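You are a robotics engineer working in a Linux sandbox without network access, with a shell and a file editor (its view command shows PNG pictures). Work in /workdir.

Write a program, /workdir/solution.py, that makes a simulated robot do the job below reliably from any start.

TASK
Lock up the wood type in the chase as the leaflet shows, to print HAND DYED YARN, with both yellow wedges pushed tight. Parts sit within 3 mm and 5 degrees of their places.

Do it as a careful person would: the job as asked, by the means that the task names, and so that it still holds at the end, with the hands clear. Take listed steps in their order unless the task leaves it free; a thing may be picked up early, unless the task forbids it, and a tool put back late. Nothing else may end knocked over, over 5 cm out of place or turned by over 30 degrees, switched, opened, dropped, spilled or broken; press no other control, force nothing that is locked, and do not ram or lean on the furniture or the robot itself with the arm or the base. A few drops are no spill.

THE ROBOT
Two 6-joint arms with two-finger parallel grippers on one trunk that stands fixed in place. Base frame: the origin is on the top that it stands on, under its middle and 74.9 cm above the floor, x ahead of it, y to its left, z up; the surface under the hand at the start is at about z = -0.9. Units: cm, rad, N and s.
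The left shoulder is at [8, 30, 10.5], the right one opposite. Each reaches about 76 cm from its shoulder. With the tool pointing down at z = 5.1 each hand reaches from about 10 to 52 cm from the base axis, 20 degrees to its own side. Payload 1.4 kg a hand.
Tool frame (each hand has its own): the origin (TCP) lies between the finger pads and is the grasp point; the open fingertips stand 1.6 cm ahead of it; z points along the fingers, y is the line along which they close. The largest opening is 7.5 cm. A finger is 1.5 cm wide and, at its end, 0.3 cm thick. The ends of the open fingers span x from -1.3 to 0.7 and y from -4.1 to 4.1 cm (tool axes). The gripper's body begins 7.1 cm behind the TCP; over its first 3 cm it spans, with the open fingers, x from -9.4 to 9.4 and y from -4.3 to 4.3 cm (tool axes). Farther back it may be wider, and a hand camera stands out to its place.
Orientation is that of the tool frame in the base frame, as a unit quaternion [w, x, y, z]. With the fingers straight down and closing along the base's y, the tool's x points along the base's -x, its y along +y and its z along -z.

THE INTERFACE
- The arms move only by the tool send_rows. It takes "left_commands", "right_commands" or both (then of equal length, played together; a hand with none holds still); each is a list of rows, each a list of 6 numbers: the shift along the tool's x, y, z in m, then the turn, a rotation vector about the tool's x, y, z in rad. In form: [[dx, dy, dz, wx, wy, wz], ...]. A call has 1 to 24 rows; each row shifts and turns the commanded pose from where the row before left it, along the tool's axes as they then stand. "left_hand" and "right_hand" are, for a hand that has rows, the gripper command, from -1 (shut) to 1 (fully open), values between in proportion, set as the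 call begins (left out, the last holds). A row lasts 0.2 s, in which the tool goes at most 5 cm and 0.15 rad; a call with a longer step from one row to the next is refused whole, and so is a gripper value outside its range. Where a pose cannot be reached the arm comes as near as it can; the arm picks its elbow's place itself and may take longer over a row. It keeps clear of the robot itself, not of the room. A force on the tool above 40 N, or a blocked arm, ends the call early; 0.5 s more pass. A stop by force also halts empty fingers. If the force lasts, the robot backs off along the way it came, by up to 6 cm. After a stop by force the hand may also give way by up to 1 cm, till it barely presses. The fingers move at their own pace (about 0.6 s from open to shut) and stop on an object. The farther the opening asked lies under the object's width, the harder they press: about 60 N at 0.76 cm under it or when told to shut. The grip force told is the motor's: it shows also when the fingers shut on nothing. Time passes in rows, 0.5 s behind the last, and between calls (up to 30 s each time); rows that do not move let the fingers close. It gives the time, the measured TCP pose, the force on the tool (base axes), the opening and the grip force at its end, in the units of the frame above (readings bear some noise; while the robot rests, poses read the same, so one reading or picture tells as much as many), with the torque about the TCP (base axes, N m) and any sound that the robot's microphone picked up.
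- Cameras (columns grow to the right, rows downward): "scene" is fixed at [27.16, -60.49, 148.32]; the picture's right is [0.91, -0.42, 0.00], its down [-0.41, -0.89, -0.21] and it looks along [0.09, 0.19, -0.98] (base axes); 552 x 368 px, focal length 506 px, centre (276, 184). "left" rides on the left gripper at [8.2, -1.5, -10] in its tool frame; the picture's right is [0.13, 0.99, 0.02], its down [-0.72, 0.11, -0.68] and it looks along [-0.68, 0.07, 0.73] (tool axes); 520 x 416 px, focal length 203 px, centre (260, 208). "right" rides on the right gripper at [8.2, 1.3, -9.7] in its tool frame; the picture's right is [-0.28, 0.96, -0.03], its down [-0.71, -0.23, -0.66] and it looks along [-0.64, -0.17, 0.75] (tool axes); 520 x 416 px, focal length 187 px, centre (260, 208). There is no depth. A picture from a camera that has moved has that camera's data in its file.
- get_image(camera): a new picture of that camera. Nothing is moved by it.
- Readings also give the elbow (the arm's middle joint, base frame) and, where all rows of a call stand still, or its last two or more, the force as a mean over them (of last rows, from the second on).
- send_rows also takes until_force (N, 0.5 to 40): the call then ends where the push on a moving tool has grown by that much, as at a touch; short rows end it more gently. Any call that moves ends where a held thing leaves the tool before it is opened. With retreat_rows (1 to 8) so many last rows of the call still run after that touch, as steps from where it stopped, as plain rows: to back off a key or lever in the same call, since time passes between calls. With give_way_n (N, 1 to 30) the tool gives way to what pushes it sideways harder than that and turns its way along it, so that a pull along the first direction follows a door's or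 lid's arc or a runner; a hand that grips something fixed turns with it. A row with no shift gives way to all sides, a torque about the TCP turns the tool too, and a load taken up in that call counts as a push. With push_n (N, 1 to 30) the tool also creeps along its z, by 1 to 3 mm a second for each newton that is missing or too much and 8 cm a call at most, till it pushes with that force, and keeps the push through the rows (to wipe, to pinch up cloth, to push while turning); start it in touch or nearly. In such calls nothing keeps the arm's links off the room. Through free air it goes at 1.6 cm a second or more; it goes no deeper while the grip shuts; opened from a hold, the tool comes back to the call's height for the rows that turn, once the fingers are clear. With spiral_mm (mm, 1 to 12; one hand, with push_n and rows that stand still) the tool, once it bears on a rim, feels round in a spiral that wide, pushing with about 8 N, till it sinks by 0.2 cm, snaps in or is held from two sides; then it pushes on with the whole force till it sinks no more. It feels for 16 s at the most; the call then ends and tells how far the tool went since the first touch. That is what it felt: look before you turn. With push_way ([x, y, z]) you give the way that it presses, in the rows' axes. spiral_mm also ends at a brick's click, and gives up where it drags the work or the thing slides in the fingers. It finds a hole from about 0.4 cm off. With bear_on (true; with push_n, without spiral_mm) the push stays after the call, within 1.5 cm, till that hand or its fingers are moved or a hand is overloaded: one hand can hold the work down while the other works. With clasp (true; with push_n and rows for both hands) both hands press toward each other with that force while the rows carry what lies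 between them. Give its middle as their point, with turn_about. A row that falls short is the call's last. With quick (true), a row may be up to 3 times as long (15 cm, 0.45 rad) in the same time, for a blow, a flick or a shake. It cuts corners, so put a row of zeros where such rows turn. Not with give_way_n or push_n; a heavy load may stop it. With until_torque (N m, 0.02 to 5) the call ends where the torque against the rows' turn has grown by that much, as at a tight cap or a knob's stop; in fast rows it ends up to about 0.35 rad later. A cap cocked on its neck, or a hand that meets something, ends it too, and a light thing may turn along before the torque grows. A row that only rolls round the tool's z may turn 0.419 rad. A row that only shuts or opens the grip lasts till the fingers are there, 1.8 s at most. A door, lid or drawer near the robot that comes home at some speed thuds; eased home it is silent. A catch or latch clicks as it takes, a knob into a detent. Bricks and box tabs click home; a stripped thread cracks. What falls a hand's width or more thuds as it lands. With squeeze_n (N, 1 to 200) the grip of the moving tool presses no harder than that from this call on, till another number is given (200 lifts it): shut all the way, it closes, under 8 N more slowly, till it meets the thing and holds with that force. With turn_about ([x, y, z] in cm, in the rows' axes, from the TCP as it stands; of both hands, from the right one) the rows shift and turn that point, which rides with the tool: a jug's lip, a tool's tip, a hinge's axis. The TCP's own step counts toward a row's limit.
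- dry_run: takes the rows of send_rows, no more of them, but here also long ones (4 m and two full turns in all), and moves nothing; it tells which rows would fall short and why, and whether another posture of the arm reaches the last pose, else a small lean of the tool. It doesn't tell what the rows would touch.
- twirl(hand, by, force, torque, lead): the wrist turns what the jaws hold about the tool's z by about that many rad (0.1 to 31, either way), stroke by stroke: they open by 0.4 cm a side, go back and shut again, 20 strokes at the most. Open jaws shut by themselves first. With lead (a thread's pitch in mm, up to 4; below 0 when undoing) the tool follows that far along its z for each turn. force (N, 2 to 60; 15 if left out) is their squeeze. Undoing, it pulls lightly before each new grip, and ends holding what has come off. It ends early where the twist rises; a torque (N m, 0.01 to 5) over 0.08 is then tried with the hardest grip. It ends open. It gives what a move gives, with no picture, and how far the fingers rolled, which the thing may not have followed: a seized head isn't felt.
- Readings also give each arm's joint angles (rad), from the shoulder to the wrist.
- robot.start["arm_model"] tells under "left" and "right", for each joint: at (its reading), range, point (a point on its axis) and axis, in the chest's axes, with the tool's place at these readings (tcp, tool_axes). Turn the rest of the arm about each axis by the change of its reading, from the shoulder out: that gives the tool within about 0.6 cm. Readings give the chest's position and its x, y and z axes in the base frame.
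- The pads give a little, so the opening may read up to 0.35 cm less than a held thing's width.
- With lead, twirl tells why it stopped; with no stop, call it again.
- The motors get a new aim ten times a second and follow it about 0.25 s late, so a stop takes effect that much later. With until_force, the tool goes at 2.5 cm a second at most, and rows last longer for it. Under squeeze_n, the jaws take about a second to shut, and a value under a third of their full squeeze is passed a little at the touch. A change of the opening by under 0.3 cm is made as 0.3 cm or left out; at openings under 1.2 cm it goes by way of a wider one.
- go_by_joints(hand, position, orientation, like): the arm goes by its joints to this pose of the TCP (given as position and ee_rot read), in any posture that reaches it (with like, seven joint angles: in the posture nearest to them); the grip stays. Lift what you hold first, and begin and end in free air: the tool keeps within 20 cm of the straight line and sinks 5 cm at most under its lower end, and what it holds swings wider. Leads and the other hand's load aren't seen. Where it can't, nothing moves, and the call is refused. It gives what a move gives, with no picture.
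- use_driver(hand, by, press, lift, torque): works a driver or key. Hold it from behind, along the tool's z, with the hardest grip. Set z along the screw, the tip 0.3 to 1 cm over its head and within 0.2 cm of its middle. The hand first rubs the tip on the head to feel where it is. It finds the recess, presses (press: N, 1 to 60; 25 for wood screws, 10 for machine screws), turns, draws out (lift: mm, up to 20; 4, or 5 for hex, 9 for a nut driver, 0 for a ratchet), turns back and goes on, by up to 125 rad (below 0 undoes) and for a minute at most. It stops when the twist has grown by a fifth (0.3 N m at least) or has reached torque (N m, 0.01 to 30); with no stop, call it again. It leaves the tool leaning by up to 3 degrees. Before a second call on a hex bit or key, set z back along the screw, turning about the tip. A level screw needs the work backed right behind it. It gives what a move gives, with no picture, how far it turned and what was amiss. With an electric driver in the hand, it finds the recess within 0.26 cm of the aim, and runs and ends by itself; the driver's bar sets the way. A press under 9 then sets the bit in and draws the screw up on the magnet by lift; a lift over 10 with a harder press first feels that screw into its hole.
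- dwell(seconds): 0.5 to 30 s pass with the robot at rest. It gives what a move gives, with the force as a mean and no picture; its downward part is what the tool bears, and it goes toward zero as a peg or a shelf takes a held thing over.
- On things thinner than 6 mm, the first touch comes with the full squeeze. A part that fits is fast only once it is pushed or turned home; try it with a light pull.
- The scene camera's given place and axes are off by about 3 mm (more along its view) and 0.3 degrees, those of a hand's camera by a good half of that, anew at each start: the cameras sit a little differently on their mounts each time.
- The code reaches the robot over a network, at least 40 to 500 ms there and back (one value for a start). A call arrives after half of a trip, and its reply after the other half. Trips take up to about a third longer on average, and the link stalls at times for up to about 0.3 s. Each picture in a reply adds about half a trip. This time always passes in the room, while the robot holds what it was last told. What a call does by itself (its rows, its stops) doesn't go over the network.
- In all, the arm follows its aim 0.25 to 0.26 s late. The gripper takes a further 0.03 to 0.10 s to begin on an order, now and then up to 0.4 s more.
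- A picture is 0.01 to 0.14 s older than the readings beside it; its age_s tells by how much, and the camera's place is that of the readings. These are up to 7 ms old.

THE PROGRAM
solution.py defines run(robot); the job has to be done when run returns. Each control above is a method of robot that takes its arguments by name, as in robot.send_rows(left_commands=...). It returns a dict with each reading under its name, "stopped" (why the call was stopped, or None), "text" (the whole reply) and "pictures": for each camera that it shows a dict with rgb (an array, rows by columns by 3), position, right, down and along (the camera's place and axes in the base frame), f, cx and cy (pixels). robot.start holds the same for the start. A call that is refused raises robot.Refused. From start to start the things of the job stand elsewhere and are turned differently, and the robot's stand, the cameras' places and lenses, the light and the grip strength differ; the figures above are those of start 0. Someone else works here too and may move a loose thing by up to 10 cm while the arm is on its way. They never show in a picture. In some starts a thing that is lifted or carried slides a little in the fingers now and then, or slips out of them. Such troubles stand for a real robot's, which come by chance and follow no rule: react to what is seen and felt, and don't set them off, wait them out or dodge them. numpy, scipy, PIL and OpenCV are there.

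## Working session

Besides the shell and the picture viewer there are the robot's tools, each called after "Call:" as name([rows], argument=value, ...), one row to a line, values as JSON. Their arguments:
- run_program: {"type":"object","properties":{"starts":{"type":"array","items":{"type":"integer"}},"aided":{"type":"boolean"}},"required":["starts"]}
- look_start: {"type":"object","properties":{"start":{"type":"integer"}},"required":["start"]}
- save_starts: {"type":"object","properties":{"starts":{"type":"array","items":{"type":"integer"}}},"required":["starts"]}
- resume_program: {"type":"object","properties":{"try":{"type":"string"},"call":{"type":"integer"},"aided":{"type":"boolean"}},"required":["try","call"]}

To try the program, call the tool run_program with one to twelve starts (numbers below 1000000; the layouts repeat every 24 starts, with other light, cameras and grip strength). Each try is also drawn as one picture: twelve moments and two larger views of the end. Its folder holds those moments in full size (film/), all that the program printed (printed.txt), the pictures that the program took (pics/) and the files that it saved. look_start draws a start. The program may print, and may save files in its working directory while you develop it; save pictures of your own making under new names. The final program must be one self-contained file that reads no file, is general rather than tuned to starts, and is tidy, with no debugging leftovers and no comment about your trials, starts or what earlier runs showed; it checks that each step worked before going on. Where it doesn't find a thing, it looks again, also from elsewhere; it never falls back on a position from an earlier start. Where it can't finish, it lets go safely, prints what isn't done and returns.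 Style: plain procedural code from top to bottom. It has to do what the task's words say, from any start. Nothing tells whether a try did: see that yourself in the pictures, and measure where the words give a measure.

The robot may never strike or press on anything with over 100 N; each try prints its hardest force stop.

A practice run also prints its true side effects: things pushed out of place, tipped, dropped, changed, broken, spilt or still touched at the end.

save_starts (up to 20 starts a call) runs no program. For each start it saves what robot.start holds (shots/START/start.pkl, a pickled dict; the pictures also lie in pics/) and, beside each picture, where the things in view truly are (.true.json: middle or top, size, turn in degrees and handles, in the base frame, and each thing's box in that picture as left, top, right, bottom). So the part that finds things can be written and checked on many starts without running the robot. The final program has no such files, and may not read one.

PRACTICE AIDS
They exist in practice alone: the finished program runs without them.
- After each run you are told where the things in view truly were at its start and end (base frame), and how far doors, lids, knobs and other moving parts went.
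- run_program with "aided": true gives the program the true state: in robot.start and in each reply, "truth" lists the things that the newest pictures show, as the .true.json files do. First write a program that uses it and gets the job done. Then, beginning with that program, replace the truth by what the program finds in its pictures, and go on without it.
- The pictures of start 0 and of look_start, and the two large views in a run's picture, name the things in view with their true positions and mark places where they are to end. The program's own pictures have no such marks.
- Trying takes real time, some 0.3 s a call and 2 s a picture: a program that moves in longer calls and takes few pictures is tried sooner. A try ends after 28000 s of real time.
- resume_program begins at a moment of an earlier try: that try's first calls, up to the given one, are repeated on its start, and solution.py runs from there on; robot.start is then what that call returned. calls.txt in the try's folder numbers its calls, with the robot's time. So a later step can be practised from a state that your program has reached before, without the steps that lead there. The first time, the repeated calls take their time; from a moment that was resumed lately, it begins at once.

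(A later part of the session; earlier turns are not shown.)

```bash
cd /workdir && ls . src dev && wc -l src/*.py && cat src/p1*.py src/p2*.py
```

```text
.:
dev
mont.py
pics
runs
shots
solution.py
src
start0
up.py
v

dev:
ba.py
build.py
c1.py
c2.py
c3.py
c4.py
c5.py
c6.py
d1.py
e1.py
e2.py
e3.py
e4.py
err.py
fit0.py
fits.pkl
h.py
k0.py
k1.py
leaf.py
lib0.py
m_dry.py
m_survey.py
s1.py
s1.sh
s2.py
short.py
t1.py
t2.py
t3.py
t4.py
t5.py
t6.py
tail.py
u.py
x1.py
x2.py

src:
p1_geometry.py
p2_parts.py
p3_state.py
p4_sight.py
p5_track.py
p6_motion.py
p7_survey.py
p8_carry.py
p9_forme.py
  110 src/p1_geometry.py
   96 src/p2_parts.py
  140 src/p3_state.py
  120 src/p4_sight.py
  174 src/p5_track.py
  272 src/p6_motion.py
  379 src/p7_survey.py
  258 src/p8_carry.py
  246 src/p9_forme.py
 1795 total
"""Locks up wood type in a chase, to print HAND DYED YARN.

The hand cameras find the parts. One Kalman filter keeps the parts' places together with the errors of the
arms, so that every picture also calibrates the arm that took it. Each part is set down a little off its place,
pushed home with the fingertips and checked by sight, in the leaflet's order.

Units are cm, rad and N. A frame is a 4 x 4 matrix, a spot is (x, y, yaw).
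"""
from itertools import islice
from types import SimpleNamespace as Record

import cv2
import numpy as np
from scipy.spatial.distance import cdist
from scipy.spatial.transform import Rotation

job = Record()


class Trouble(Exception):
    """A step has not worked."""


# ---------------------------------------------------------------- geometry

def shift(x, y=0.0, z=0.0):
    x, y, z = np.broadcast_arrays(x, y, z)
    frame = np.zeros(x.shape + (4, 4)) + np.eye(4)
    frame[..., 0, 3], frame[..., 1, 3], frame[..., 2, 3] = x, y, z
    return frame


def spin(axis, angle):
    """Turns about x, y or z (axis 0, 1 or 2)."""
    i, j = (axis + 1) % 3, (axis + 2) % 3
    frame = np.zeros(np.shape(angle) + (4, 4)) + np.eye(4)
    frame[..., i, i] = frame[..., j, j] = np.cos(angle)
    frame[..., j, i] = np.sin(angle)
    frame[..., i, j] = -frame[..., j, i]
    return frame


def scaled(factor):
    frame = np.multiply.outer(factor, np.eye(4))
    frame[..., 3, 3] = 1
    return frame


def nudged(v):
    """The frame given by x, y, yaw, z and two tilts."""
    return shift(v[..., 0], v[..., 1], v[..., 3]) @ spin(2, v[..., 2]) @ spin(0, v[..., 4]) @ spin(1, v[..., 5])


def at_spot(spot):
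    spot = np.asarray(spot, float)
    return shift(spot[..., 0], spot[..., 1]) @ spin(2, spot[..., 2])


def spot_of(frame):
    return np.stack([frame[..., 0, 3], frame[..., 1, 3], np.arctan2(frame[..., 1, 0], frame[..., 0, 0])], -1)


def inverse(frame):
    return np.linalg.inv(frame)


def apply(frame, points):
    return points @ np.swapaxes(frame[..., :3, :3], -1, -2) + frame[..., None, :3, 3]


def wrap(angle, period=2 * np.pi):
    return (angle + period / 2) % period - period / 2


def length(vectors):
    return np.sqrt(np.einsum("...i,...i", vectors, vectors))


def unit(vectors):
    return vectors / (length(vectors)[..., None] + 1e-9)


def lattice(*axes):
    return np.stack(np.meshgrid(*axes, indexing="ij"), -1).reshape(-1, len(axes)).astype(float)


def spread(reach, step):
    count = int(np.ceil(reach / step))
    return np.arange(-count, count + 1) * step


def rectangle(width, height):
    return np.array([[-1, -1], [1, -1], [1, 1], [-1, 1]]) * [width / 2, height / 2]


def outward(outline):
    """The normals of the sides of an anticlockwise outline."""
    return unit(np.roll(outline, -1, 0) - outline)[:, ::-1] * [1, -1]


def prism(outline, low, high):
    """A convex solid as its planes (a, b, c, d); a x + b y + c z + d is the distance outside."""
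    normals = outward(outline)
    sides = np.c_[normals, np.zeros(len(outline)), -(normals * outline).sum(1)]
    return np.vstack([sides, [0, 0, 1, -high], [0, 0, -1, low]])


def distance_to(planes, points):
    beyond = points @ planes[:, :3].T + planes[:, 3]
    return length(np.maximum(beyond, 0)) + np.minimum(beyond.max(-1), 0)


# ---------------------------------------------------------------- the parts, at nominal size

LETTER_WIDTH = dict(A=3.56, D=3.37, E=2.97, H=3.315, N=3.215, R=2.92, Y=3.77, S=2.95, O=3.55)
LETTER_LENGTH, LETTER_TOP, STICK_TOP, WALL_TOP, FLOOR = 4.19, 2.31, 1.78, 1.7, 0.48
STRIP_WIDTH = 1.256
OUTSIDE, INSIDE = np.array([20.40, 21.98]), np.array([17.2, 18.78])
HALF_TAPER = np.arctan(1 / 12)
LEAFLET_WIDTH, LEAFLET_HEIGHT, LEAFLET_LEAN = 42.0, 29.7, 0.54

# The mirrored glyphs as seen from above: x, y pairs in 0.1 mm, first the outline, then the hole.
GLYPHS = dict(
    A=[[-159, -197, -68, -197, -56, -146, 56, -146, 68, -197, 159, -197, 53, 197, -53, 197],
       [-29, -57, 29, -57, 0, 75]],
    D=[[154, 197, 154, -197, -16, -197, -82, -174, -130, -119, -154, -40, -154, 40, -130, 119, -82, 174, -16, 197],
       [47, 100, 47, -100, -12, -95, -40, -57, -47, 0, -40, 57, -12, 95]],
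    E=[[-134, 197, 134, 197, 134, -197, -134, -197, -134, -103, 35, -103, 35, -44, -104, -44, -104, 48, 35, 48,
        35, 105, -134, 105]],
    H=[[-151, 197, -50, 197, -50, 51, 50, 51, 50, 197, 151, 197, 151, -197, 50, -197, 50, -51, -50, -51, -50, -197,
        -151, -197]],
    N=[[-146, 197, -60, 197, -60, 16, 61, 197, 146, 197, 146, -197, 60, -197, 60, -16, -61, -197, -146, -197]],
    R=[[132, 197, 132, -197, 47, -197, 47, -62, 20, -62, -38, -197, -132, -197, -69, -34, -112, 14, -127, 76,
        -114, 140, -78, 181, -29, 197], [-31, 101, 42, 101, 42, 37, -31, 37]],
    Y=[[-169, 197, -64, 197, 0, 82, 64, 197, 169, 197, 51, -35, 51, -197, -51, -197, -51, -35]],
    S=[[-133, 61, -125, 123, -82, 173, -7, 197, 66, 184, 117, 139, 133, 72, 115, 8, 61, -37, -13, -62, -35, -98,
        28, -117, 47, -62, 127, -59, 118, -133, 73, -179, -5, -197, -79, -173, -123, -116, -127, -35, -89, 23,
        38, 82, 39, 108, -13, 112, -48, 64]],
    O=[[163, 0, 141, 99, 82, 171, 0, 197, -82, 171, -141, 99, -163, 0, -141, -99, -82, -171, 0, -197, 82, -171,
        141, -99], [58, 0, 41, 69, 0, 98, -41, 69, -58, 0, -41, -69, 0, -98, 41, -69]])


def edge_points(outline, step, z_facing, z_away, dark, doubt, hole=False):
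    """Points along an outline that show as an edge. A row holds x, y, the outward normal, the edge's height
    where that side faces the camera and where it faces away (NaN: unseen), how surely the inside is darker,
    and how far off it may show."""
    outline = np.array(outline, float).reshape(-1, 2)
    if (cv2.contourArea(outline.astype(np.float32), True) < 0) != hole:
        outline = outline[::-1]
    rows = []
    for a, b, normal in zip(outline, np.roll(outline, -1, 0), outward(outline)):
        count = max(round(length(b - a) / step), 1 if dark else 4)
        rows += [[*(a + (b - a) * t), *normal, z_facing, z_away, dark, doubt] for t in (np.arange(count) + 0.7) / (count + 0.4)]
    return np.array(rows)


def block_shape(outline, top, period=2 * np.pi):
    outline = np.array(outline, float)
    step = 1.0 if outline.max() > 4 else 0.4
    edges = np.vstack([edge_points(outline, step, 0, top, 0, 0.1), edge_points(outline, 2 * step, top, np.nan, 0, 0.15)])
    solid, face = prism(outline, 0, top), lattice(spread(8, step / 2), spread(3, step / 2), [top / 2])
    face = face[distance_to(solid, face) < -0.2] * [1, 1, 1.94]
    return Record(outline=outline, top=top, period=period, edges=edges, solids=[solid], face=face)


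def letter_shape(letter):
    shape = block_shape(rectangle(LETTER_WIDTH[letter], LETTER_LENGTH), LETTER_TOP,
                        np.pi if letter in "HNOS" else 2 * np.pi)
    shape.edges = np.vstack([edge_points(np.array(line) / 100, 0.35, 2.15, LETTER_TOP, 0.2, 0.05, hole=i > 0)
                             for i, line in enumerate(GLYPHS[letter])])
    return shape


def chase_shape():
    shape = block_shape(rectangle(*OUTSIDE), WALL_TOP)
    shape.edges = np.vstack([edge_points(shape.outline, 0.7, np.nan, WALL_TOP, 0.7, 0.1),
                             edge_points(shape.outline, 0.9, 0.4, np.nan, 0.7, 0.25),
                             edge_points(rectangle(6.8, 1.26) + [0, 10.17], 0.4, 1.78, 1.78, 0.7, 0.15, hole=True)])
    wall, middle = (OUTSIDE - INSIDE) / 2, (OUTSIDE + INSIDE) / 4
    shape.solids = [prism(shape.outline, 0, FLOOR)]
    for side in (1, -1):
        shape.solids += [prism(rectangle(wall[0], OUTSIDE[1]) + [side * middle[0], 0], 0, WALL_TOP),
                         prism(rectangle(OUTSIDE[0], wall[1]) + [0, side * middle[1]], 0, WALL_TOP)]
    return shape


SHAPES = {letter: letter_shape(letter) for letter in GLYPHS}
SHAPES["chase"] = chase_shape()
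SHAPES["strip"] = block_shape(rectangle(13.41, STRIP_WIDTH), STICK_TOP, np.pi)
SHAPES["dark taper"] = block_shape([[-7.475, -1.553], [7.475, -1.553], [7.475, -0.94], [-7.475, 1.553]], STICK_TOP)
SHAPES["red taper"] = block_shape([[-6.68, -1.475], [6.68, 0.752], [6.68, 1.475], [-6.68, 1.475]], STICK_TOP)
SHAPES["wedge"] = block_shape([[-2.15, -1.04], [2.15, -0.68], [2.15, 0.68], [-2.15, 1.04]], 2.08)
SHAPES["block on its face"] = block_shape(rectangle(3.3, LETTER_LENGTH), LETTER_TOP, np.pi)
SHAPES["block on its side"] = block_shape(rectangle(2.2, LETTER_LENGTH), 3.3, np.pi)
SHAPES["block on its end"] = block_shape(rectangle(3.3, 2.2), LETTER_LENGTH, np.pi)

# Bounds on a part's logarithmic colour: red, red - green, green - blue, and red and red - blue against the table's.
TINTS = {"strip": [[-0.55, 0.12, 0.15, -0.12, -9], [9, 0.42, 0.7, 9, 9]],
         "dark": [[-9, 0.17, 0.05, -9, -9], [9, 0.5, 0.45, -0.3, 9]],
         "red": [[-0.9, 0.42, -9, -9, 0], [9, 9, 0.7, 9, 9]],
         "wedge": [[-0.55, -9, 0.5, 0, 0.12], [9, 0.35, 9, 9, 9]],
         "block": [[-0.7, 0.15, 0.3, -0.25, 0.15], [9, 0.5, 9, 9, 9]]}
LINES = ["DNAH", "DEYD", "NRAY"]  # the words, mirrored as type is
NEEDED = [*"".join(LINES), "strip", "strip", "dark taper", "red taper", "wedge", "wedge"]
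FAMILIES = [list(GLYPHS), ["strip", "dark taper", "red taper"],
            ["wedge", "block on its face", "block on its side", "block on its end"]]
```

```bash
cd /workdir && cat src/p3*.py src/p4*.py
```

```text
# ---------------------------------------------------------------- the arms' kinematics

DOWN = spin(1, np.pi)
FLANGE = DOWN @ shift(4.4, 0, 16.63)


def links(arm, q):
    """The frames of upper arm, forearm, wrist and tool at the joint angles q."""
    upper = arm.base @ spin(2, q[..., 0]) @ shift(2) @ spin(1, q[..., 1])
    fore = upper @ shift(0, 0, 26.4) @ spin(1, q[..., 2] - np.pi / 2)
    wrist = fore @ shift(24.5, 0, 6) @ spin(1, q[..., 3] - np.pi / 2) @ shift(0, 0, -7.4)
    return upper, fore, wrist, wrist @ spin(0, q[..., 4]) @ spin(2, q[..., 5]) @ FLANGE


def solve_joints(arm, tool):
    """The joint angles for tool frames; NaN beyond reach."""
    pivot = inverse(arm.base) @ tool @ inverse(FLANGE)
    yaw = np.arctan2(pivot[..., 1, 3], pivot[..., 0, 3])
    m = spin(2, -yaw) @ pivot
    pitch = np.arctan2(m[..., 0, 2], m[..., 2, 2])
    out, up = m[..., 0, 3] - 2 + 7.4 * np.sin(pitch), m[..., 2, 3] + 7.4 * np.cos(pitch)
    span, a, b = np.hypot(out, up), 26.4, np.hypot(24.5, 6)
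    with np.errstate(invalid="ignore"):
        shoulder = np.arctan2(out, up) - np.arccos((a * a + span * span - b * b) / (2 * a * span))
        elbow = np.pi - np.arccos((a * a + b * b - span * span) / (2 * a * b)) + np.arctan2(6, 24.5)
    return np.stack([yaw, shoulder, elbow, pitch - shoulder - elbow + np.pi,
                     -np.arcsin(np.clip(m[..., 1, 2], -1, 1)), np.arctan2(m[..., 1, 0], m[..., 1, 1])], -1)


# ---------------------------------------------------------------- what is known: the filter's state

LEVEL, SIZE = 0, 1
WOBBLE = np.radians([0.12, 0.18, 0.18, 0.3, 0.2, 0.2])


def new_states(values, doubts):
    first = len(job.x)
    job.x = np.append(job.x, values)
    job.cov = np.pad(job.cov, (0, len(values)))
    slot = np.arange(first, len(job.x))
    job.cov[slot, slot] = np.square(doubts)
    return slot


def new_errors(doubts):
    return new_states(np.zeros(len(doubts)), doubts)


def joint_readings(arm, reply):
    q = reply[arm.name + "_joint angles"]
    return np.array([-arm.side * q[0], q[1], q[3], q[4], arm.side * (q[5] - np.pi / 2), arm.side * q[6]])


def given_frame(picture):
    frame = shift(*picture["position"])
    frame[:3, :3] = np.transpose([picture["right"], picture["down"], picture["along"]])
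    return frame


def new_arm(name, side, start):
    arm = Record(name=name, side=side, base=shift(6, 30 * side, 10.48), held=None, bias=np.zeros(6),
                 adrift=False, at_work=False)
    arm.q = arm.aim = joint_readings(arm, start)
    arm.gap = start[name + "_finger_gap"]
    arm.mount = inverse(links(arm, arm.q)[3]) @ given_frame(start["pictures"][name])
    arm.offset = new_errors(np.radians([0.5, 0.6, 0.6, 2.5, 2, 2]))
    arm.sag = new_errors(np.radians([0.1, 0.4, 0.6, 0.5, 0.4, 0.1]))
    arm.wobble = new_errors(WOBBLE)
    arm.stand = new_errors([0.7, 0.7, 0, 0.4, 0.01, 0.01])
    arm.bracket = new_errors([0.22, 0.22, 0.005, 0.25, 0.005, 0.005])
    return arm


def joint_errors(arm, q, x):
    fore = np.sin(q[..., 1] + q[..., 2] - 0.24) - 1
    load = np.stack([q[..., 0], np.sin(q[..., 1]) - 0.5 + fore, fore, np.sin(q[..., 1:4].sum(-1)), q[..., 4],
                     q[..., 5]], -1)
    return x[..., arm.offset] + x[..., arm.wobble] + x[..., arm.sag] * load


def stand_error(arm, x):
    return arm.base @ nudged(x[..., arm.stand]) @ inverse(arm.base)


def true_links(arm, q, x):
    stand = stand_error(arm, x)
    return [stand @ frame for frame in links(arm, q + joint_errors(arm, q, x))]


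def tool_frame(arm, x=None):
    return true_links(arm, arm.q, job.x if x is None else x)[3]


def joints_for(arm, tool):
    """The joint readings at which the tool truly has the given frames."""
    q = solve_joints(arm, inverse(stand_error(arm, job.x)) @ tool)
    return q - joint_errors(arm, q, job.x)


def new_thing(kind, spot, doubt, score=0.0):
    """A thing's states are x, y, yaw, its height over the table and two tilts."""
    thing = Record(kind=kind, shape=SHAPES[kind], holder=None, grip=None, score=score, misses=0, seen=-1)
    thing.slot = new_states([*spot, 0, 0, 0], [doubt, doubt, 0.15, 0, 0, 0])
    job.things.append(thing)
    return thing


def reset_doubt(thing, doubts):
    job.cov[thing.slot] = job.cov[:, thing.slot] = 0
    job.cov[thing.slot, thing.slot] = np.square(doubts)


def loosen(thing, distance, angle):
    job.cov[thing.slot[:3], thing.slot[:3]] += np.square([distance, distance, angle])


def forget(thing):
    reset_doubt(thing, np.zeros(6))
    job.things = [other for other in job.things if other is not thing]


def thing_frame(thing, x=None):
    x = job.x if x is None else x
    support = tool_frame(thing.holder, x) @ thing.grip if thing.holder else shift(0, 0, x[..., LEVEL])
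    return support @ nudged(x[..., thing.slot])


def shape_frame(thing, x=None):
    """Like thing_frame, but from nominal to true size."""
    return thing_frame(thing, x) @ scaled((job.x if x is None else x)[..., SIZE])


def table_frame():
    return shift(0, 0, job.x[LEVEL]) @ scaled(job.x[SIZE])


def solids_of(thing):
    return np.array(thing.shape.solids) @ inverse(shape_frame(thing)) * job.x[SIZE]


# ---------------------------------------------------------------- pictures

GRAIN = 5  # pixels per cm of a picture that is flattened onto a level plane
BRIGHTNESS = np.float32([0.86, 0.37, -0.55])  # blue counts against it, which cancels white glare
CONTRAST = np.float32(2 * np.eye(3) - 2 / 3 + 1 / 9)  # weighs changes of hue above changes of light


def camera_frame(view, x=None):
    """Where a view was taken from: fixed once the filter has learnt from it."""
    x = job.x if x is None else x
    if view.frame is not None:
        return view.frame
    return tool_frame(view.arm, x) @ view.arm.mount @ nudged(x[..., view.arm.bracket])


def pixels(view, to_camera, points):
    ahead = apply(to_camera, points)
    return view.centre + view.f * ahead[..., :2] / np.maximum(ahead[..., 2:], 0.01)


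def sample(image, uv):
    flat = np.clip(uv.reshape(-1, 2), -9, 9999).astype(np.float32)
    rows = np.pad(flat, ((0, -len(flat) % 1024), (0, 0))).reshape(-1, 1024, 2)
    values = cv2.remap(image, rows, None, cv2.INTER_LINEAR).reshape(-1, image.shape[2])
    return values[:len(flat)].reshape(uv.shape[:-1] + (image.shape[2],))


def gripper_mask(view, size):
    """1 where a hand's picture is free of its own gripper."""
    free = np.ones(size, np.uint8)
    tip = [[0.6, 0, 1.6], [-0.6, 0, 1.6], [0.6, 0.3, 1.6], [0.7, 0, -5.3], [0.7, 2.0, -5.3], [-5, 0, -5.6]]
    root = [[-2.6, 0, -1.6], [-9.6, 0, -5.6], [0.7, 0, -5.3], [0.7, 2.0, -5.3], [-2, 2.0, -7.2], [-9.6, 2.0, -7.2]]
    pieces = [lattice([-9.6, -0.5], [-4.6, 4.6], [-6.8, -9]), lattice([-7, -1.4], [-3, 3], [-9, -13])]
    pieces += [(np.array(piece) + [0, view.gap / 2, 0]) * [1, side, 1] for piece in (tip, root) for side in (1, -1)]
    to_camera = inverse(view.arm.mount @ nudged(job.x[view.arm.bracket]))
    for piece in pieces:
        corners = np.clip(pixels(view, to_camera, piece), -9999, 9999).astype(np.int32)
        cv2.fillConvexPoly(free, cv2.convexHull(corners), 0)
    return cv2.erode(free, np.ones((7, 7)))


def new_view(picture, arm):
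    """A picture made ready: the logarithms of its colours and, as a fourth channel, where it shows the room."""
    view = Record(arm=arm, f=picture["f"], rgb=picture["rgb"], centre=np.array([picture["cx"], picture["cy"]]) - 0.5)
    view.frame, view.q, view.gap = (None, arm.q, arm.gap) if arm else (given_frame(picture), None, None)
    colours = np.log(cv2.GaussianBlur(view.rgb.astype(np.float32) / 255, (0, 0), 0.7) + np.float32(0.12))
    free = np.ones(colours.shape[:2]) if arm is None else gripper_mask(view, colours.shape[:2])
    view.image = np.dstack([colours, free]).astype(np.float32)
    return view


def edge_field(image):
    """Two vectors a pixel: the way of rising brightness, and the way of any change of colour as a doubled angle."""
    dx, dy = (cv2.Scharr(image[..., :3], -1, *order, scale=1 / 32) for order in ((1, 0), (0, 1)))
    rise = np.dstack([dx @ BRIGHTNESS, dy @ BRIGHTNESS])
    xx, xy, yy = (np.einsum("ijk,ijk->ij", cv2.transform(a, CONTRAST), b) for a, b in ((dx, dx), (dx, dy), (dy, dy)))
    steep, strong = (0.5 * (e + cv2.dilate(e, np.ones((3, 3))))[..., None] for e in (length(rise) ** 2, xx + yy))
    return np.dstack([rise / np.sqrt(steep + 0.04 ** 2), np.dstack([xx - yy, 2 * xy]) / (strong + 0.025 ** 2)])


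def flatten(view, frame, top, reach):
    """The view as from straight above, on the plane at height top of a frame, and the edges in it."""
    half = np.ceil(np.broadcast_to(reach, 2) * GRAIN).astype(int)
    to_camera = inverse(camera_frame(view)) @ frame
    lens = np.array([[view.f, 0, view.centre[0]], [0, view.f, view.centre[1]], [0, 0, 1]])
    plane = to_camera @ shift(*(-half / GRAIN), top) @ scaled(0.5 / GRAIN)
    image = cv2.pyrDown(cv2.warpPerspective(view.image, lens @ plane[:3, [0, 1, 3]], tuple(4 * half + 1),
                                            flags=cv2.INTER_LINEAR | cv2.WARP_INVERSE_MAP))
    rows, columns = np.ogrid[:image.shape[0], :image.shape[1]]
    ahead = 2 * plane[2, 0] * columns + 2 * plane[2, 1] * rows + plane[2, 3] > 1
    free = cv2.erode(((image[..., 3] > 0.995) & ahead).astype(np.float32), np.ones((3, 3)))
    field = edge_field(image) * free[..., None]
    return Record(image=image, field=field, free=free[..., None], half=half, top=top, frame=frame,
                  eye=inverse(to_camera)[:3, 3])


def match_scores(flat, shape, spots, shown=True):
    """How well the shape's edges agree with the picture at each spot, from -1 to 1, and the share in view."""
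    edges = shape.edges
    turn, origin = np.exp(1j * spots[:, 2:]), spots[:, :1] + 1j * spots[:, 1:2]
    normals, eye = turn * (edges[:, 2] + 1j * edges[:, 3]), complex(*flat.eye[:2])
    rays = origin + turn * (edges[:, 0] + 1j * edges[:, 1]) - eye
    heights = np.where((rays * normals.conj()).real < 0, edges[:, 4], edges[:, 5])
    exists = ~np.isnan(heights)
    onto = eye + rays * (flat.eye[2] - flat.top) / (flat.eye[2] - np.nan_to_num(heights))
    uv = np.stack([onto.real, onto.imag], -1) * GRAIN + flat.half
    field, doubled = sample(flat.field, uv), normals ** 2
    rises = field[..., 0] * normals.real + field[..., 1] * normals.imag
    changes = field[..., 2] * doubled.real + field[..., 3] * doubled.imag
    agree = edges[:, 6] * rises + (1 - edges[:, 6]) * np.maximum(changes, -0.3)
    weight = exists * shown / exists.sum(1, keepdims=True)
    share = (weight * sample(flat.free, uv)[..., 0]).sum(1)
    return (weight * agree).sum(1) / (0.85 * share + 0.15), share


def best_match(flat, shape, spots, shown=True):
    """The best of the spots, refined: spot, score and share in view."""
    step = np.array([0.2, 0.2, 0.25 / length(shape.outline).max()])
    for shrink in (1, 0.7, 0.5, 0.3, 0):
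        scores, shares = match_scores(flat, shape, spots, shown)
        best = scores.argmax()
        found = spots[best], scores[best], shares[best]
        spots = spots[best] + lattice(*[[-1, 0, 1]] * 3) * step * shrink
    return found


def spots_around(shape, spot, distance, angle):
    return spot + lattice(spread(distance, 0.33), spread(distance, 0.33), spread(angle, 0.45 / length(shape.outline).max()))


def unhidden(view, points, but=None):
    """Which points are seen past the fixtures and the things, but for one."""
    planes = np.concatenate([job.fixtures] + [solids_of(thing) for thing in job.things if thing is not but])
    start = planes[..., :3] @ points.T + planes[..., 3:] + 0.05
    rate = planes[..., :3] @ (camera_frame(view)[:3, 3] - points).T + 1e-9
    enter = np.where(rate < 0, -start / rate, 0.004).max(1)
    leave = np.where(rate > 0, -start / rate, 1).min(1)
    return ~(enter < leave).any(0)
```

```bash
cd /workdir && cat src/p5*.py src/p6*.py
```

```text
# ---------------------------------------------------------------- following known things

def sharpness(view, frame):
    """Pixels per cm on a level face at the frame's origin, in the direction in which they are fewest."""
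    eye = (inverse(frame) @ camera_frame(view))[:3, 3] - [0, 0, 2]
    return view.f * eye[2] / (eye @ eye)


def edges_in_view(view, shape, frame, thing=None):
    """A shape's edge points in its own frame, and which of them exist and are not hidden by other things."""
    edges, eye = shape.edges, (inverse(frame) @ camera_frame(view))[:2, 3]
    heights = np.where(((eye - edges[:, :2]) * edges[:, 2:4]).sum(1) > 0, edges[:, 4], edges[:, 5])
    points = np.c_[edges[:, :2], np.nan_to_num(heights)]
    return points, ~np.isnan(heights) & unhidden(view, apply(frame, points), thing)


def measure_edges(view, thing, frame, reach):
    """Seeks each edge of a thing across its direction: the points, where they show, the normals and the weights."""
    points, shown = edges_in_view(view, thing.shape, frame, thing)
    points, edges = points[shown], thing.shape.edges[shown]
    if len(points) < 5:
        return None
    to_camera, normals = inverse(camera_frame(view)) @ frame, np.c_[edges[:, 2:4], np.zeros(len(edges))]
    uv = pixels(view, to_camera, points)
    along = pixels(view, to_camera, points + np.cross([0, 0, 1], normals) * (0.25 - 0.17 * edges[:, 6:7])) - uv
    across = unit(along)[:, ::-1] * [1, -1]
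    grain = ((pixels(view, to_camera, points + 0.01 * normals) - uv) * across).sum(1) * 100
    across, grain = across * np.sign(grain)[:, None], abs(grain)
    steps = spread(13, 0.5)
    cuts = np.mean([sample(view.image, (uv + k * along)[:, None] + across[:, None] * steps[:, None])
                    for k in (-1, -0.5, 0, 0.5, 1)], 0)
    change = np.gradient(np.exp(0.5 * cuts[..., :3]), axis=1)
    slope = np.where(edges[:, 6:7] > 0, change @ BRIGHTNESS, np.sqrt(abs((change @ CONTRAST * change).sum(-1))))
    near = steps / np.clip(reach * grain, 1.5, 12)[:, None]
    peak = (slope >= np.roll(slope, 1, 1)) & (slope > np.roll(slope, -1, 1)) & (abs(near) <= 1) & (slope > 0.003)
    rows, best = np.arange(len(uv)), (peak * slope * np.exp(-near ** 2)).argmax(1)
    before, at, after = (slope[rows, (best + k) % len(steps)] for k in (-1, 0, 1))
    offset = steps[best] + 0.25 * (before - after) / np.minimum(before - 2 * at + after, -1e-9)
    good = peak[rows, best] & (grain > 2) & ((cuts[..., 3] > 0.99) | (abs(near) > 1.3)).all(1)
    if good.sum() < 8:
        return None
    weights = min(1, (12 if thing.kind == "chase" else 7) / good.sum()) / (0.3 + (grain * edges[:, 7]) ** 2)
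    return points[good], (uv + across * offset[:, None])[good], across[good], weights[good]


def trial_states():
    """The states that are in doubt, and the estimate followed by a small change of each of them."""
    open_ = np.flatnonzero(np.diag(job.cov) > 0)
    return open_, np.vstack([job.x, job.x + 1e-5 * np.eye(len(job.x))[open_]])


def least_score(kind):
    return 0.4 if kind in GLYPHS or kind == "chase" else 0.33


def follow(view, thing, open_, trials):
    """The frame in which a known thing shows in a view, or None."""
    frame = shape_frame(thing)
    grain = sharpness(view, frame)
    if grain < (1.5 if thing.kind == "chase" else 3.2):
        return None
    points, shown = edges_in_view(view, thing.shape, frame, thing)
    to_camera = inverse(camera_frame(view, trials)) @ shape_frame(thing, trials)
    if (shown * sample(view.image, pixels(view, to_camera[0], points))[:, 3]).mean() < 0.1:
        return None
    eye = inverse(to_camera[0])[:3, 3]
    rays = apply(inverse(to_camera[0]), to_camera[:, :3, 3]) - eye
    drift = (eye - rays * eye[2] / rays[:, 2:])[1:, :2] / 1e-5
    doubt = np.sqrt(np.trace(drift.T @ job.cov[np.ix_(open_, open_)] @ drift))
    turn_doubt = np.sqrt(job.cov[thing.slot[2], thing.slot[2]]) + 0.015 * doubt
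    distance, angle = min(0.3 + 2 * doubt, 4), min(0.03 + 2 * turn_doubt, 0.6)
    flat = flatten(view, frame, thing.shape.top, abs(thing.shape.outline).max(0) + distance + 5)
    for extra in (0, 1):
        spot, score, share = best_match(flat, thing.shape, spots_around(thing.shape, 0, distance + extra, angle + 0.2 * extra), shown)
        if score > least_score(thing.kind) + 0.1 * extra or share < 0.6:
            break
    else:
        thing.misses += grain > 5 and share > 0.75
        return None
    if score < least_score(thing.kind) + 0.2 * extra * (share < 0.6) or share < min(0.6, (0.15 if thing.kind == "chase" else 0.35) + 0.4 * doubt):
        return None
    if length(spot[:2]) > 0.3 + 3 * doubt or abs(spot[2]) > 0.07 + 3 * turn_doubt:
        if share < 0.7:
            return None
        loosen(thing, length(spot[:2]), abs(spot[2]))
    thing.score, thing.misses, thing.seen = score, 0, job.looks
    return frame @ at_spot(spot)


def correct(view, matches):
    """The filter's update from things with the frames in which they show."""
    open_, trials = trial_states()
    prior, cov = job.x[open_], job.cov[np.ix_(open_, open_)]
    from_room = inverse(camera_frame(view, trials))
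    varied = [from_room @ shape_frame(thing, trials) for thing, _ in matches]
    gain = cov
    for round_, reach in enumerate((0.3, 0.25, 0.2)):
        sets, slopes = [], []
        for (thing, frame), to_camera in zip(matches, varied):
            wide = 1 + (thing.kind == "chase") * (2 - round_) * 25 * np.sqrt(cov[SIZE, SIZE])
            found = measure_edges(view, thing, shape_frame(thing) if round_ else frame, reach * wide)
            if found:
                across = (pixels(view, to_camera, found[0]) * found[2]).sum(-1)
                slopes.append((across[1:] - across[0]).T / 1e-5)
                sets.append((thing, *found))
        if not sets:
            break
        slopes, weights = np.vstack(slopes), np.concatenate([found[4] for found in sets])
        for step in range(4):
            from_room = inverse(camera_frame(view))
            misfit = np.concatenate([((pixels(view, from_room @ shape_frame(thing), points) - uv) * across).sum(1)
                                     for thing, points, uv, across, _ in sets])
            usual = 1e3 if round_ == step == 0 else max(1, 2 * np.median(abs(misfit)))
            weighed = slopes.T * weights / (1 + (misfit / usual) ** 2)
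            gain = np.linalg.solve(np.eye(len(cov)) + cov @ (weighed @ slopes), cov)
            job.x[open_] = prior + gain @ (weighed @ (slopes @ (job.x[open_] - prior) - misfit))
        view.misfit = np.median(abs(misfit))  # dev
    job.cov[np.ix_(open_, open_)] = (gain + gain.T) / 2


def take_in(view):
    """Finds the known things in a view and learns from them."""
    job.looks += 1
    for thing in job.things:
        loosen(thing, 0.012, 0.012 / length(thing.shape.outline).max())
    for letters in (True, False):
        open_, trials = trial_states()
        matches = [(thing, follow(view, thing, open_, trials)) for thing in job.things if (thing.kind in GLYPHS) == letters]
        correct(view, [(thing, frame) for thing, frame in matches if frame is not None])
    view.frame = camera_frame(view)


def look(arm):
    view = new_view(job.robot.get_image(camera=arm.name)["pictures"][arm.name], arm)
    take_in(view)
    return view


def note_joints(arm, q):
    """Takes new joint readings; the errors that belong to one posture fade with the way gone."""
    keep = np.exp(-(length(q - arm.q) / 0.8) ** 0.7)
    job.x[arm.wobble] *= keep
    job.cov[arm.wobble] *= keep
    job.cov[:, arm.wobble] *= keep
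    job.cov[arm.wobble, arm.wobble] += (1 - keep ** 2) * WOBBLE ** 2
    arm.q = q


FINGER_LINES = np.array([[[0.62, 0.24, 1.46], [0.6, 0.68, -0.9]], [[0.62, 0, 1.46], [0.6, 0, -0.9]],
                         [[-0.55, 0, 1.49], [-2.5, 0, -1]], [[0.62, 0, 1.46], [-0.55, 0, 1.49]],
                         [[0.62, 0, 1.46], [0.62, 0.24, 1.46]]])


def sight_fingers(arm, views):
    """Learns how a hand's camera sits on its bracket from where the fingertips show."""
    offsets = lattice(*[spread(0.5, 0.06)] * 3)
    scores = -0.25 * length(offsets) ** 2
    for view in views:
        lines = np.vstack([(FINGER_LINES + [0, view.gap / 2, 0]) * [1, side, 1] for side in (1, -1)])
        points = lines[:, :1] + (lines[:, 1:] - lines[:, :1]) * np.linspace(0.15, 0.85, 6)[:, None]
        uv = pixels(view, inverse(arm.mount), (points + offsets[:, None, None]).reshape(-1, 3)).reshape(-1, 10, 6, 2)
        doubled = -(unit(uv[0, :, -1] - uv[0, :, 0]) @ [1, 1j]) ** 2
        field = sample(edge_field(view.image), uv).mean(2)
        agree = field[..., 2] * doubled.real + field[..., 3] * doubled.imag
        scores += agree @ np.tile([1, 0.3, 1, 0.6, 0.6], 2) / 7 / len(views)
    open_, trials = trial_states()
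    tip = np.array([[0, 0, 1.0]])
    shows = (apply(arm.mount @ inverse(arm.mount @ nudged(trials[:, arm.bracket])), tip) - tip)[:, 0]
    slopes, cov = (shows[1:] - shows[0]).T / 1e-5, job.cov[np.ix_(open_, open_)]
    gain = cov @ slopes.T @ np.linalg.inv(slopes @ cov @ slopes.T + np.diag([0.06, 0.04, 0.08]) ** 2)
    job.x[open_] += gain @ (offsets[scores.argmax()] - shows[0])
    job.cov[np.ix_(open_, open_)] -= gain @ slopes @ cov


# ---------------------------------------------------------------- room to move

LOWEST = np.array([-2.583, -1.536, 0.4, -1.536, -1.536, -2.059])
HIGHEST = np.array([2.583, 2.059, 3.054, 1.536, 1.536, 2.059])


def ball_chain(start, end, count):
    return np.linspace(start, end, count)


def finger_balls():
    """One finger, with its pad on y = 0, as balls (x, y, z, radius)."""
    rows = []
    for z in (1.45, 1.0, 0.5, -0.1, -0.8, -1.7, -2.8, -4.0, -5.3):
        radius = np.interp(z, [-5.3, -0.9, 1.6], [1.0, 0.35, 0.14])
        back = np.interp(z, [-5.3, -4.3, -2.3, 1.6], [-9.0, -6.0, -3.6, -0.45])
        rows.append(ball_chain([back + radius, radius, z, radius], [0.7 - radius, radius, z, radius], 3 if z > 0.9 else 5))
    return np.vstack(rows)


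FINGER_BALLS = finger_balls()
LINK_BALLS = [ball_chain([0, 0, 6, 4], [0, 0, 26.4, 5], 5),
              ball_chain([2, 0, 6, 4.5], [24.5, 0, 6, 4.5], 6),
              np.array([[0, 0, 0, 4], [4, 0, 0, 3.8], [7.3, 0, 0, 3.8], [5, 0, 4.5, 3.5]]),
              np.vstack([lattice([-7.4, -4.4, -1.4], [-2.8, 0, 2.8], [-9], [2.4]),
                         [[-4.4, 0, -13, 3.6], [2, 0, -12.5, 2], [5.2, 0, -12, 2]]])]
ROBOT_BOXES = [([-1.7, 0, 0], [1.3, 0, 70], 4.2), ([0, 0, 0], [0, 0, 4.3], 6.2)] + [
    ([6, y, 0], half, 4.65) for y in (30, -30) for half in ([2.2, 1.3, 12], [1, 7.5, 3.8])]


def other_arm(arm):
    return job.arms[arm is job.arms[0]]


def slack(q):
    """How far the joints are from their ends; negative beyond them and beyond reach."""
    return np.nan_to_num(np.minimum(q - LOWEST, HIGHEST - q).min(-1), nan=-1.0)


def load_balls(thing):
    """A part as balls in its own frame."""
    corners, radius = thing.shape.outline, 0.5
    rim = np.vstack([np.linspace(a, b, int(length(b - a) / 1.5) + 2)[1:] for a, b in zip(corners, np.roll(corners, 1, 0))])
    return np.c_[rim - unit(rim) * 0.3, np.full((len(rim), 2), radius)] * job.x[SIZE]


def arm_balls(arm, frames, gap, load=None):
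    """The middles (posture, ball, xyz) and radii of the balls that cover an arm with the given links."""
    groups = list(zip(frames, LINK_BALLS)) + [(frames[3] @ arm.mount, np.array([[0, 0, -1, 2.1]]))]
    groups += [(frames[3] @ shift(0, side * gap / 2), FINGER_BALLS * [1, side, 1, 1]) for side in (1, -1)]
    if load:
        groups.append((frames[3] @ inverse(tool_frame(arm)) @ thing_frame(load), load_balls(load)))
    return (np.concatenate([apply(frame, balls[:, :3]) for frame, balls in groups], -2),
            np.concatenate([balls[:, 3] for _, balls in groups]))


def room_around(points, radii, skip=()):
    """How far balls are from the table, the fixtures and the things, up to 3 cm."""
    radii = np.broadcast_to(radii, points.shape[:-1])
    bottom = points[..., 2] - radii
    room = np.minimum(bottom - job.x[LEVEL], 3)
    for planes in job.fixtures:
        near = bottom < 3 - planes[4, 3]
        room[near] = np.minimum(room[near], distance_to(planes, points[near]) - radii[near])
    low = bottom < job.x[LEVEL] + 7.5
    points, radii, least = points[low], radii[low], room[low]
    for thing in job.things:
        if thing.holder is None and not any(thing is other for other in skip):
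            reach = length(thing.shape.outline).max() * job.x[SIZE] + 3 + radii
            near = length(points[:, :2] - job.x[thing.slot[:2]]) < reach
            for planes in solids_of(thing) if near.any() else []:
                least[near] = np.minimum(least[near], distance_to(planes, points[near]) - radii[near])
    room[low] = least
    return room


def self_clearance(arm, q, gap):
    """For each of several postures, how far the arm is from where the robot would stop it to spare itself."""
    points, radii = arm_balls(arm, links(arm, q), gap)
    other = other_arm(arm)
    still = np.c_[arm_balls(other, links(other, other.q), other.gap)][:28]
    room = (cdist(points.reshape(-1, 3), still[:, :3]) - still[:, 3]).min(1).reshape(len(q), -1) - 1
    for middle, half, rounding in ROBOT_BOXES:
        room = np.minimum(room, length(np.maximum(abs(points - middle) - half, 0)) - rounding)
    own = (length(points[:, 11:, None] - points[:, None, :5]) - radii[:5]).min(2) - radii[11:]
    return np.minimum((room - radii)[:, 2:].min(1), own.min(1))


def clearance(arm, q, gap, skip=(), load=None):
    """For each of several postures, how far the arm is from touching anything."""
    points, radii = arm_balls(arm, true_links(arm, q, job.x), gap, load)
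    return np.minimum(room_around(points, radii, skip).min(1), 2 * self_clearance(arm, q, gap))


# ---------------------------------------------------------------- moving

FRICTION_LAG = np.radians([0.3, 0.82, 0.57, 0.6, 0.5, 0.48])


def step_sizes(tools):
    """Between successive tool frames: the shifts and the turns along the tool's axes."""
    steps = inverse(tools[:-1]) @ tools[1:]
    return steps[:, :3, 3], Rotation.from_matrix(steps[:, :3, :3]).as_rotvec()


def take_readings(reply):
    for arm in job.arms:
        q = joint_readings(arm, reply)
        if abs(q - arm.q).max() > 1e-6:
            note_joints(arm, q)
        arm.gap = reply[arm.name + "_finger_gap"]


def send(arm, aims, gap=None, **options):
    """Sends joint aims as rows."""
    aims = np.vstack([arm.aim, np.clip(aims, LOWEST - [0, 0, 0.1, 0, 0, 0] + 0.005, HIGHEST - 0.005)])
    shifts, turns = step_sizes(links(arm, aims)[3])
    pieces = 1 + np.maximum(length(shifts) / 4.6, length(turns) / 0.14).astype(int)
    aims = np.vstack([arm.aim] + [np.linspace(a, b, n + 1)[1:] for a, b, n in zip(aims, aims[1:], pieces)])
    shifts, turns = step_sizes(links(arm, aims)[3])
    rows = np.c_[shifts / 100, turns]
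    if gap is not None:
        options[arm.name + "_hand"] = float(np.clip(gap / 3.75 - 1, -1, 1))
    for part in np.array_split(np.arange(len(rows)), (len(rows) + 23) // 24):
        reply = job.robot.send_rows(**{arm.name + "_commands": rows[part].tolist()}, **options)
        take_readings(reply)
        arm.aim = aims[part[-1] + 1]
        if reply["stopped"] or "out of reach" in reply["text"]:
            arm.aim, arm.adrift = arm.q, True
            raise Trouble(reply["stopped"] or "the arm fell short")


def drive(arm, path, pace=3.5, gap=None, touching=False):
    """Goes along a path of joint readings at pace cm a row. Each joint is led by its friction's lag."""
    path = np.vstack([arm.q, path])
    shifts, turns = step_sizes(links(arm, path)[3])
    way = np.r_[0, np.cumsum(np.maximum(length(shifts), length(turns) * 28) + 1e-9)]
    count = int(way[-1] / pace) + (4 if way[-1] > 1 else 2)
    speeds = np.minimum(np.minimum(np.arange(count) + 1, count - np.arange(count)), 4)
    q = np.transpose([np.interp(np.cumsum(speeds) / speeds.sum() * way[-1], way, joint) for joint in path.T])
    aims, heading, last = [], np.zeros(6), arm.q
    for row in q:
        moves = abs(row - last) > 0.001
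        heading, last = np.where(moves, np.sign(row - last), heading), np.where(moves, row, last)
        aims.append(row + arm.bias + FRICTION_LAG * heading)
    send(arm, aims + aims[-1:] * 3 + [q[-1] + arm.bias], gap)
    if not touching:
        arm.bias = np.clip(arm.bias + 0.5 * (q[-1] - arm.q) * abs(heading), -0.009, 0.009)


def set_gap(arm, gap, **options):
    if abs(gap - arm.gap) > 0.25:
        send(arm, [arm.aim] * 3, gap, **options)


def leg(arm, a, b):
    """Postures from a to b; where it can, the tool changes height evenly and only turns about the upright."""
    t = np.linspace(0, 1, int(length(b - a) / 0.04) + 3)[:, None]
    plain = a + t * (b - a)
    start, end = links(arm, np.array([a, b]) * [0, 1, 1, 1, 1, 1])[3]
    rest = Rotation.from_matrix((spin(2, a[5] - b[5]) @ end @ inverse(start))[:3, :3]).as_rotvec()
    tools = spin(2, (b[5] - a[5]) * t[:, 0])
    tools[:, :3, :3] = tools[:, :3, :3] @ Rotation.from_rotvec(t * rest).as_matrix() @ start[:3, :3]
    tools[:, :3, 3] = start[:3, 3] + t * (end - start)[:3, 3]
    level = solve_joints(arm, tools) + plain * [1, 0, 0, 0, 0, 0]
    smooth = abs(np.diff(np.vstack([a, level, b]), axis=0)).max() < 0.15
    return level if smooth and slack(level).min() >= min(0.02, slack(a), slack(b)) - 0.01 else plain


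def route(arm, goal, gap):
    """A clear path to the goal, straight or by way of other postures; None if there is none."""
    need = min(1.2, clearance(arm, np.array([arm.q, goal]), gap, load=arm.held).min() - 0.25)

    def clear(path):
        return clearance(arm, path[::4], gap, load=arm.held).min() > need < clearance(arm, path, gap, load=arm.held).min()

    direct = leg(arm, arm.q, goal)
    if clear(direct):
        return direct
    tools = links(arm, job.chance.choice(direct, 500))[3]
    tools[:, :3, 3] += job.chance.uniform([-18, -18, 0], [18, 18, 14], (500, 3)) * job.chance.random((500, 1))
    tucked = job.chance.choice(direct, 200)
    tucked[:, 1:4] = job.chance.uniform([-1.0, 1.5, 1.0], [0.0, 2.4, 1.5], (200, 3))
    stops = np.vstack([solve_joints(arm, tools), tucked, job.chance.choice(job.postures, 300)])
    cost = length(stops - arm.q) + length(stops - goal) + (np.arange(1000) >= 500) * bool(arm.held)
    stops = stops[np.argsort(cost + job.chance.random(1000) * 0.3)]
    stops = stops[slack(stops) > 0.03]
    stops = stops[clearance(arm, stops, gap, load=arm.held) > 2.5]
    trees = [arm.q[None]], [goal[None]]
    for stop in stops[np.unique((np.linspace(0, 1, 100, endpoint=False) ** 2 * len(stops)).astype(int))[:len(stops)]]:
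        reached = []
        for tree in trees:
            for path in [tree[0]] + sorted(tree[1:], key=lambda path: length(path[-1] - stop) + len(path) / 60)[:2]:
                onward = leg(arm, path[-1], stop)
                if clear(onward):
                    tree.append(np.vstack([path, onward]))
                    reached.append(tree[-1])
                    break
        if len(reached) == 2:
            return np.vstack([reached[0], reached[1][::-1]])
    return None


def travel(arm, goal, gap=None):
    """Takes an arm through free air to a posture, after putting the other arm out of the way."""
    if other_arm(arm).at_work:
        park(other_arm(arm))
    path = route(arm, goal, max(arm.gap, gap or 0))
    if path is None:
        raise Trouble("there is no clear way for the arm")
    arm.at_work = True
    arm.bias *= np.exp(-length(goal - arm.q))
    drive(arm, path, 2.5 if arm.held else 3.5, gap)


def park(arm):
    """Raises an arm, turned away from the other one as far as there is room."""
    postures = lattice(arm.side * np.array([0.7, 0.4, 0.1, -0.3]), [-0.4, -0.1], [1.2], [1.3], [0], [0])
    for goal in postures[clearance(arm, postures, arm.gap) > 2.5]:
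        path = route(arm, goal, arm.gap)
        if path is not None:
            drive(arm, path)
            break
    arm.at_work = False


def recover(arm):
    """After a stop, lifts the hand a little and makes its commanded pose known again."""
    for lift in (3, 1.5, 5, 0.5) if arm.adrift else ():
        goal = reachable(arm, shift(0, 0, lift) @ tool_frame(arm))
        goal = np.clip(arm.q if np.isnan(goal).any() else goal, LOWEST + 0.05, HIGHEST - 0.05)
        tool = links(arm, goal)[3]
        try:
            reply = job.robot.go_by_joints(hand=arm.name, position=tool[:3, 3].tolist(),
                                           orientation=np.roll(Rotation.from_matrix(tool[:3, :3]).as_quat(), 1).tolist())
        except job.robot.Refused:
            continue
        take_readings(reply)
        arm.adrift = bool(reply["stopped"])
        arm.aim = arm.q if arm.adrift else goal
        if not arm.adrift:
            return


def reachable(arm, tools):
    """Joint readings for tool frames; a tool that is out of reach is leant outward about its tip."""
    q = joints_for(arm, tools)
    tip = shift(*np.moveaxis(apply(tools, np.array([[0, 0, 1.0]]))[..., 0, :], -1, 0))
    tip = tip @ spin(2, np.arctan2(tip[..., 1, 3] - arm.base[1, 3], tip[..., 0, 3] - arm.base[0, 3]))
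    for lean in np.arange(0.02, 0.4, 0.03):
        short = slack(q) < 0.02
        if not short.any():
            break
        q = np.where(short[..., None], joints_for(arm, tip @ spin(1, -lean) @ inverse(tip) @ tools), q)
    return q


def glide(arm, tools, pace=0.7, within=None):
    """Moves the tool straight through the given frames: either, in free air, until it is within so many cm of
    the last one, or once, to touch something. Returns what is left of the way."""
    stops = reachable(arm, np.reshape(tools, (-1, 4, 4)))
    if slack(stops).min() < 0:
        raise Trouble("a pose is out of reach")
    drive(arm, np.vstack([leg(arm, a, b) for a, b in zip([arm.q, *stops], stops)]), pace, touching=within is None)
    for tries_left in range(5, -1, -1):
        aim, now = links(arm, np.array([stops[-1], arm.q]))[3]
        left = (aim - now)[:3, 3]
        if within is None or not tries_left or length(left * [1, 1, 0.6]) < within or length(left) > 1.5:
            return left
        drive(arm, stops[-1:], pace)
```

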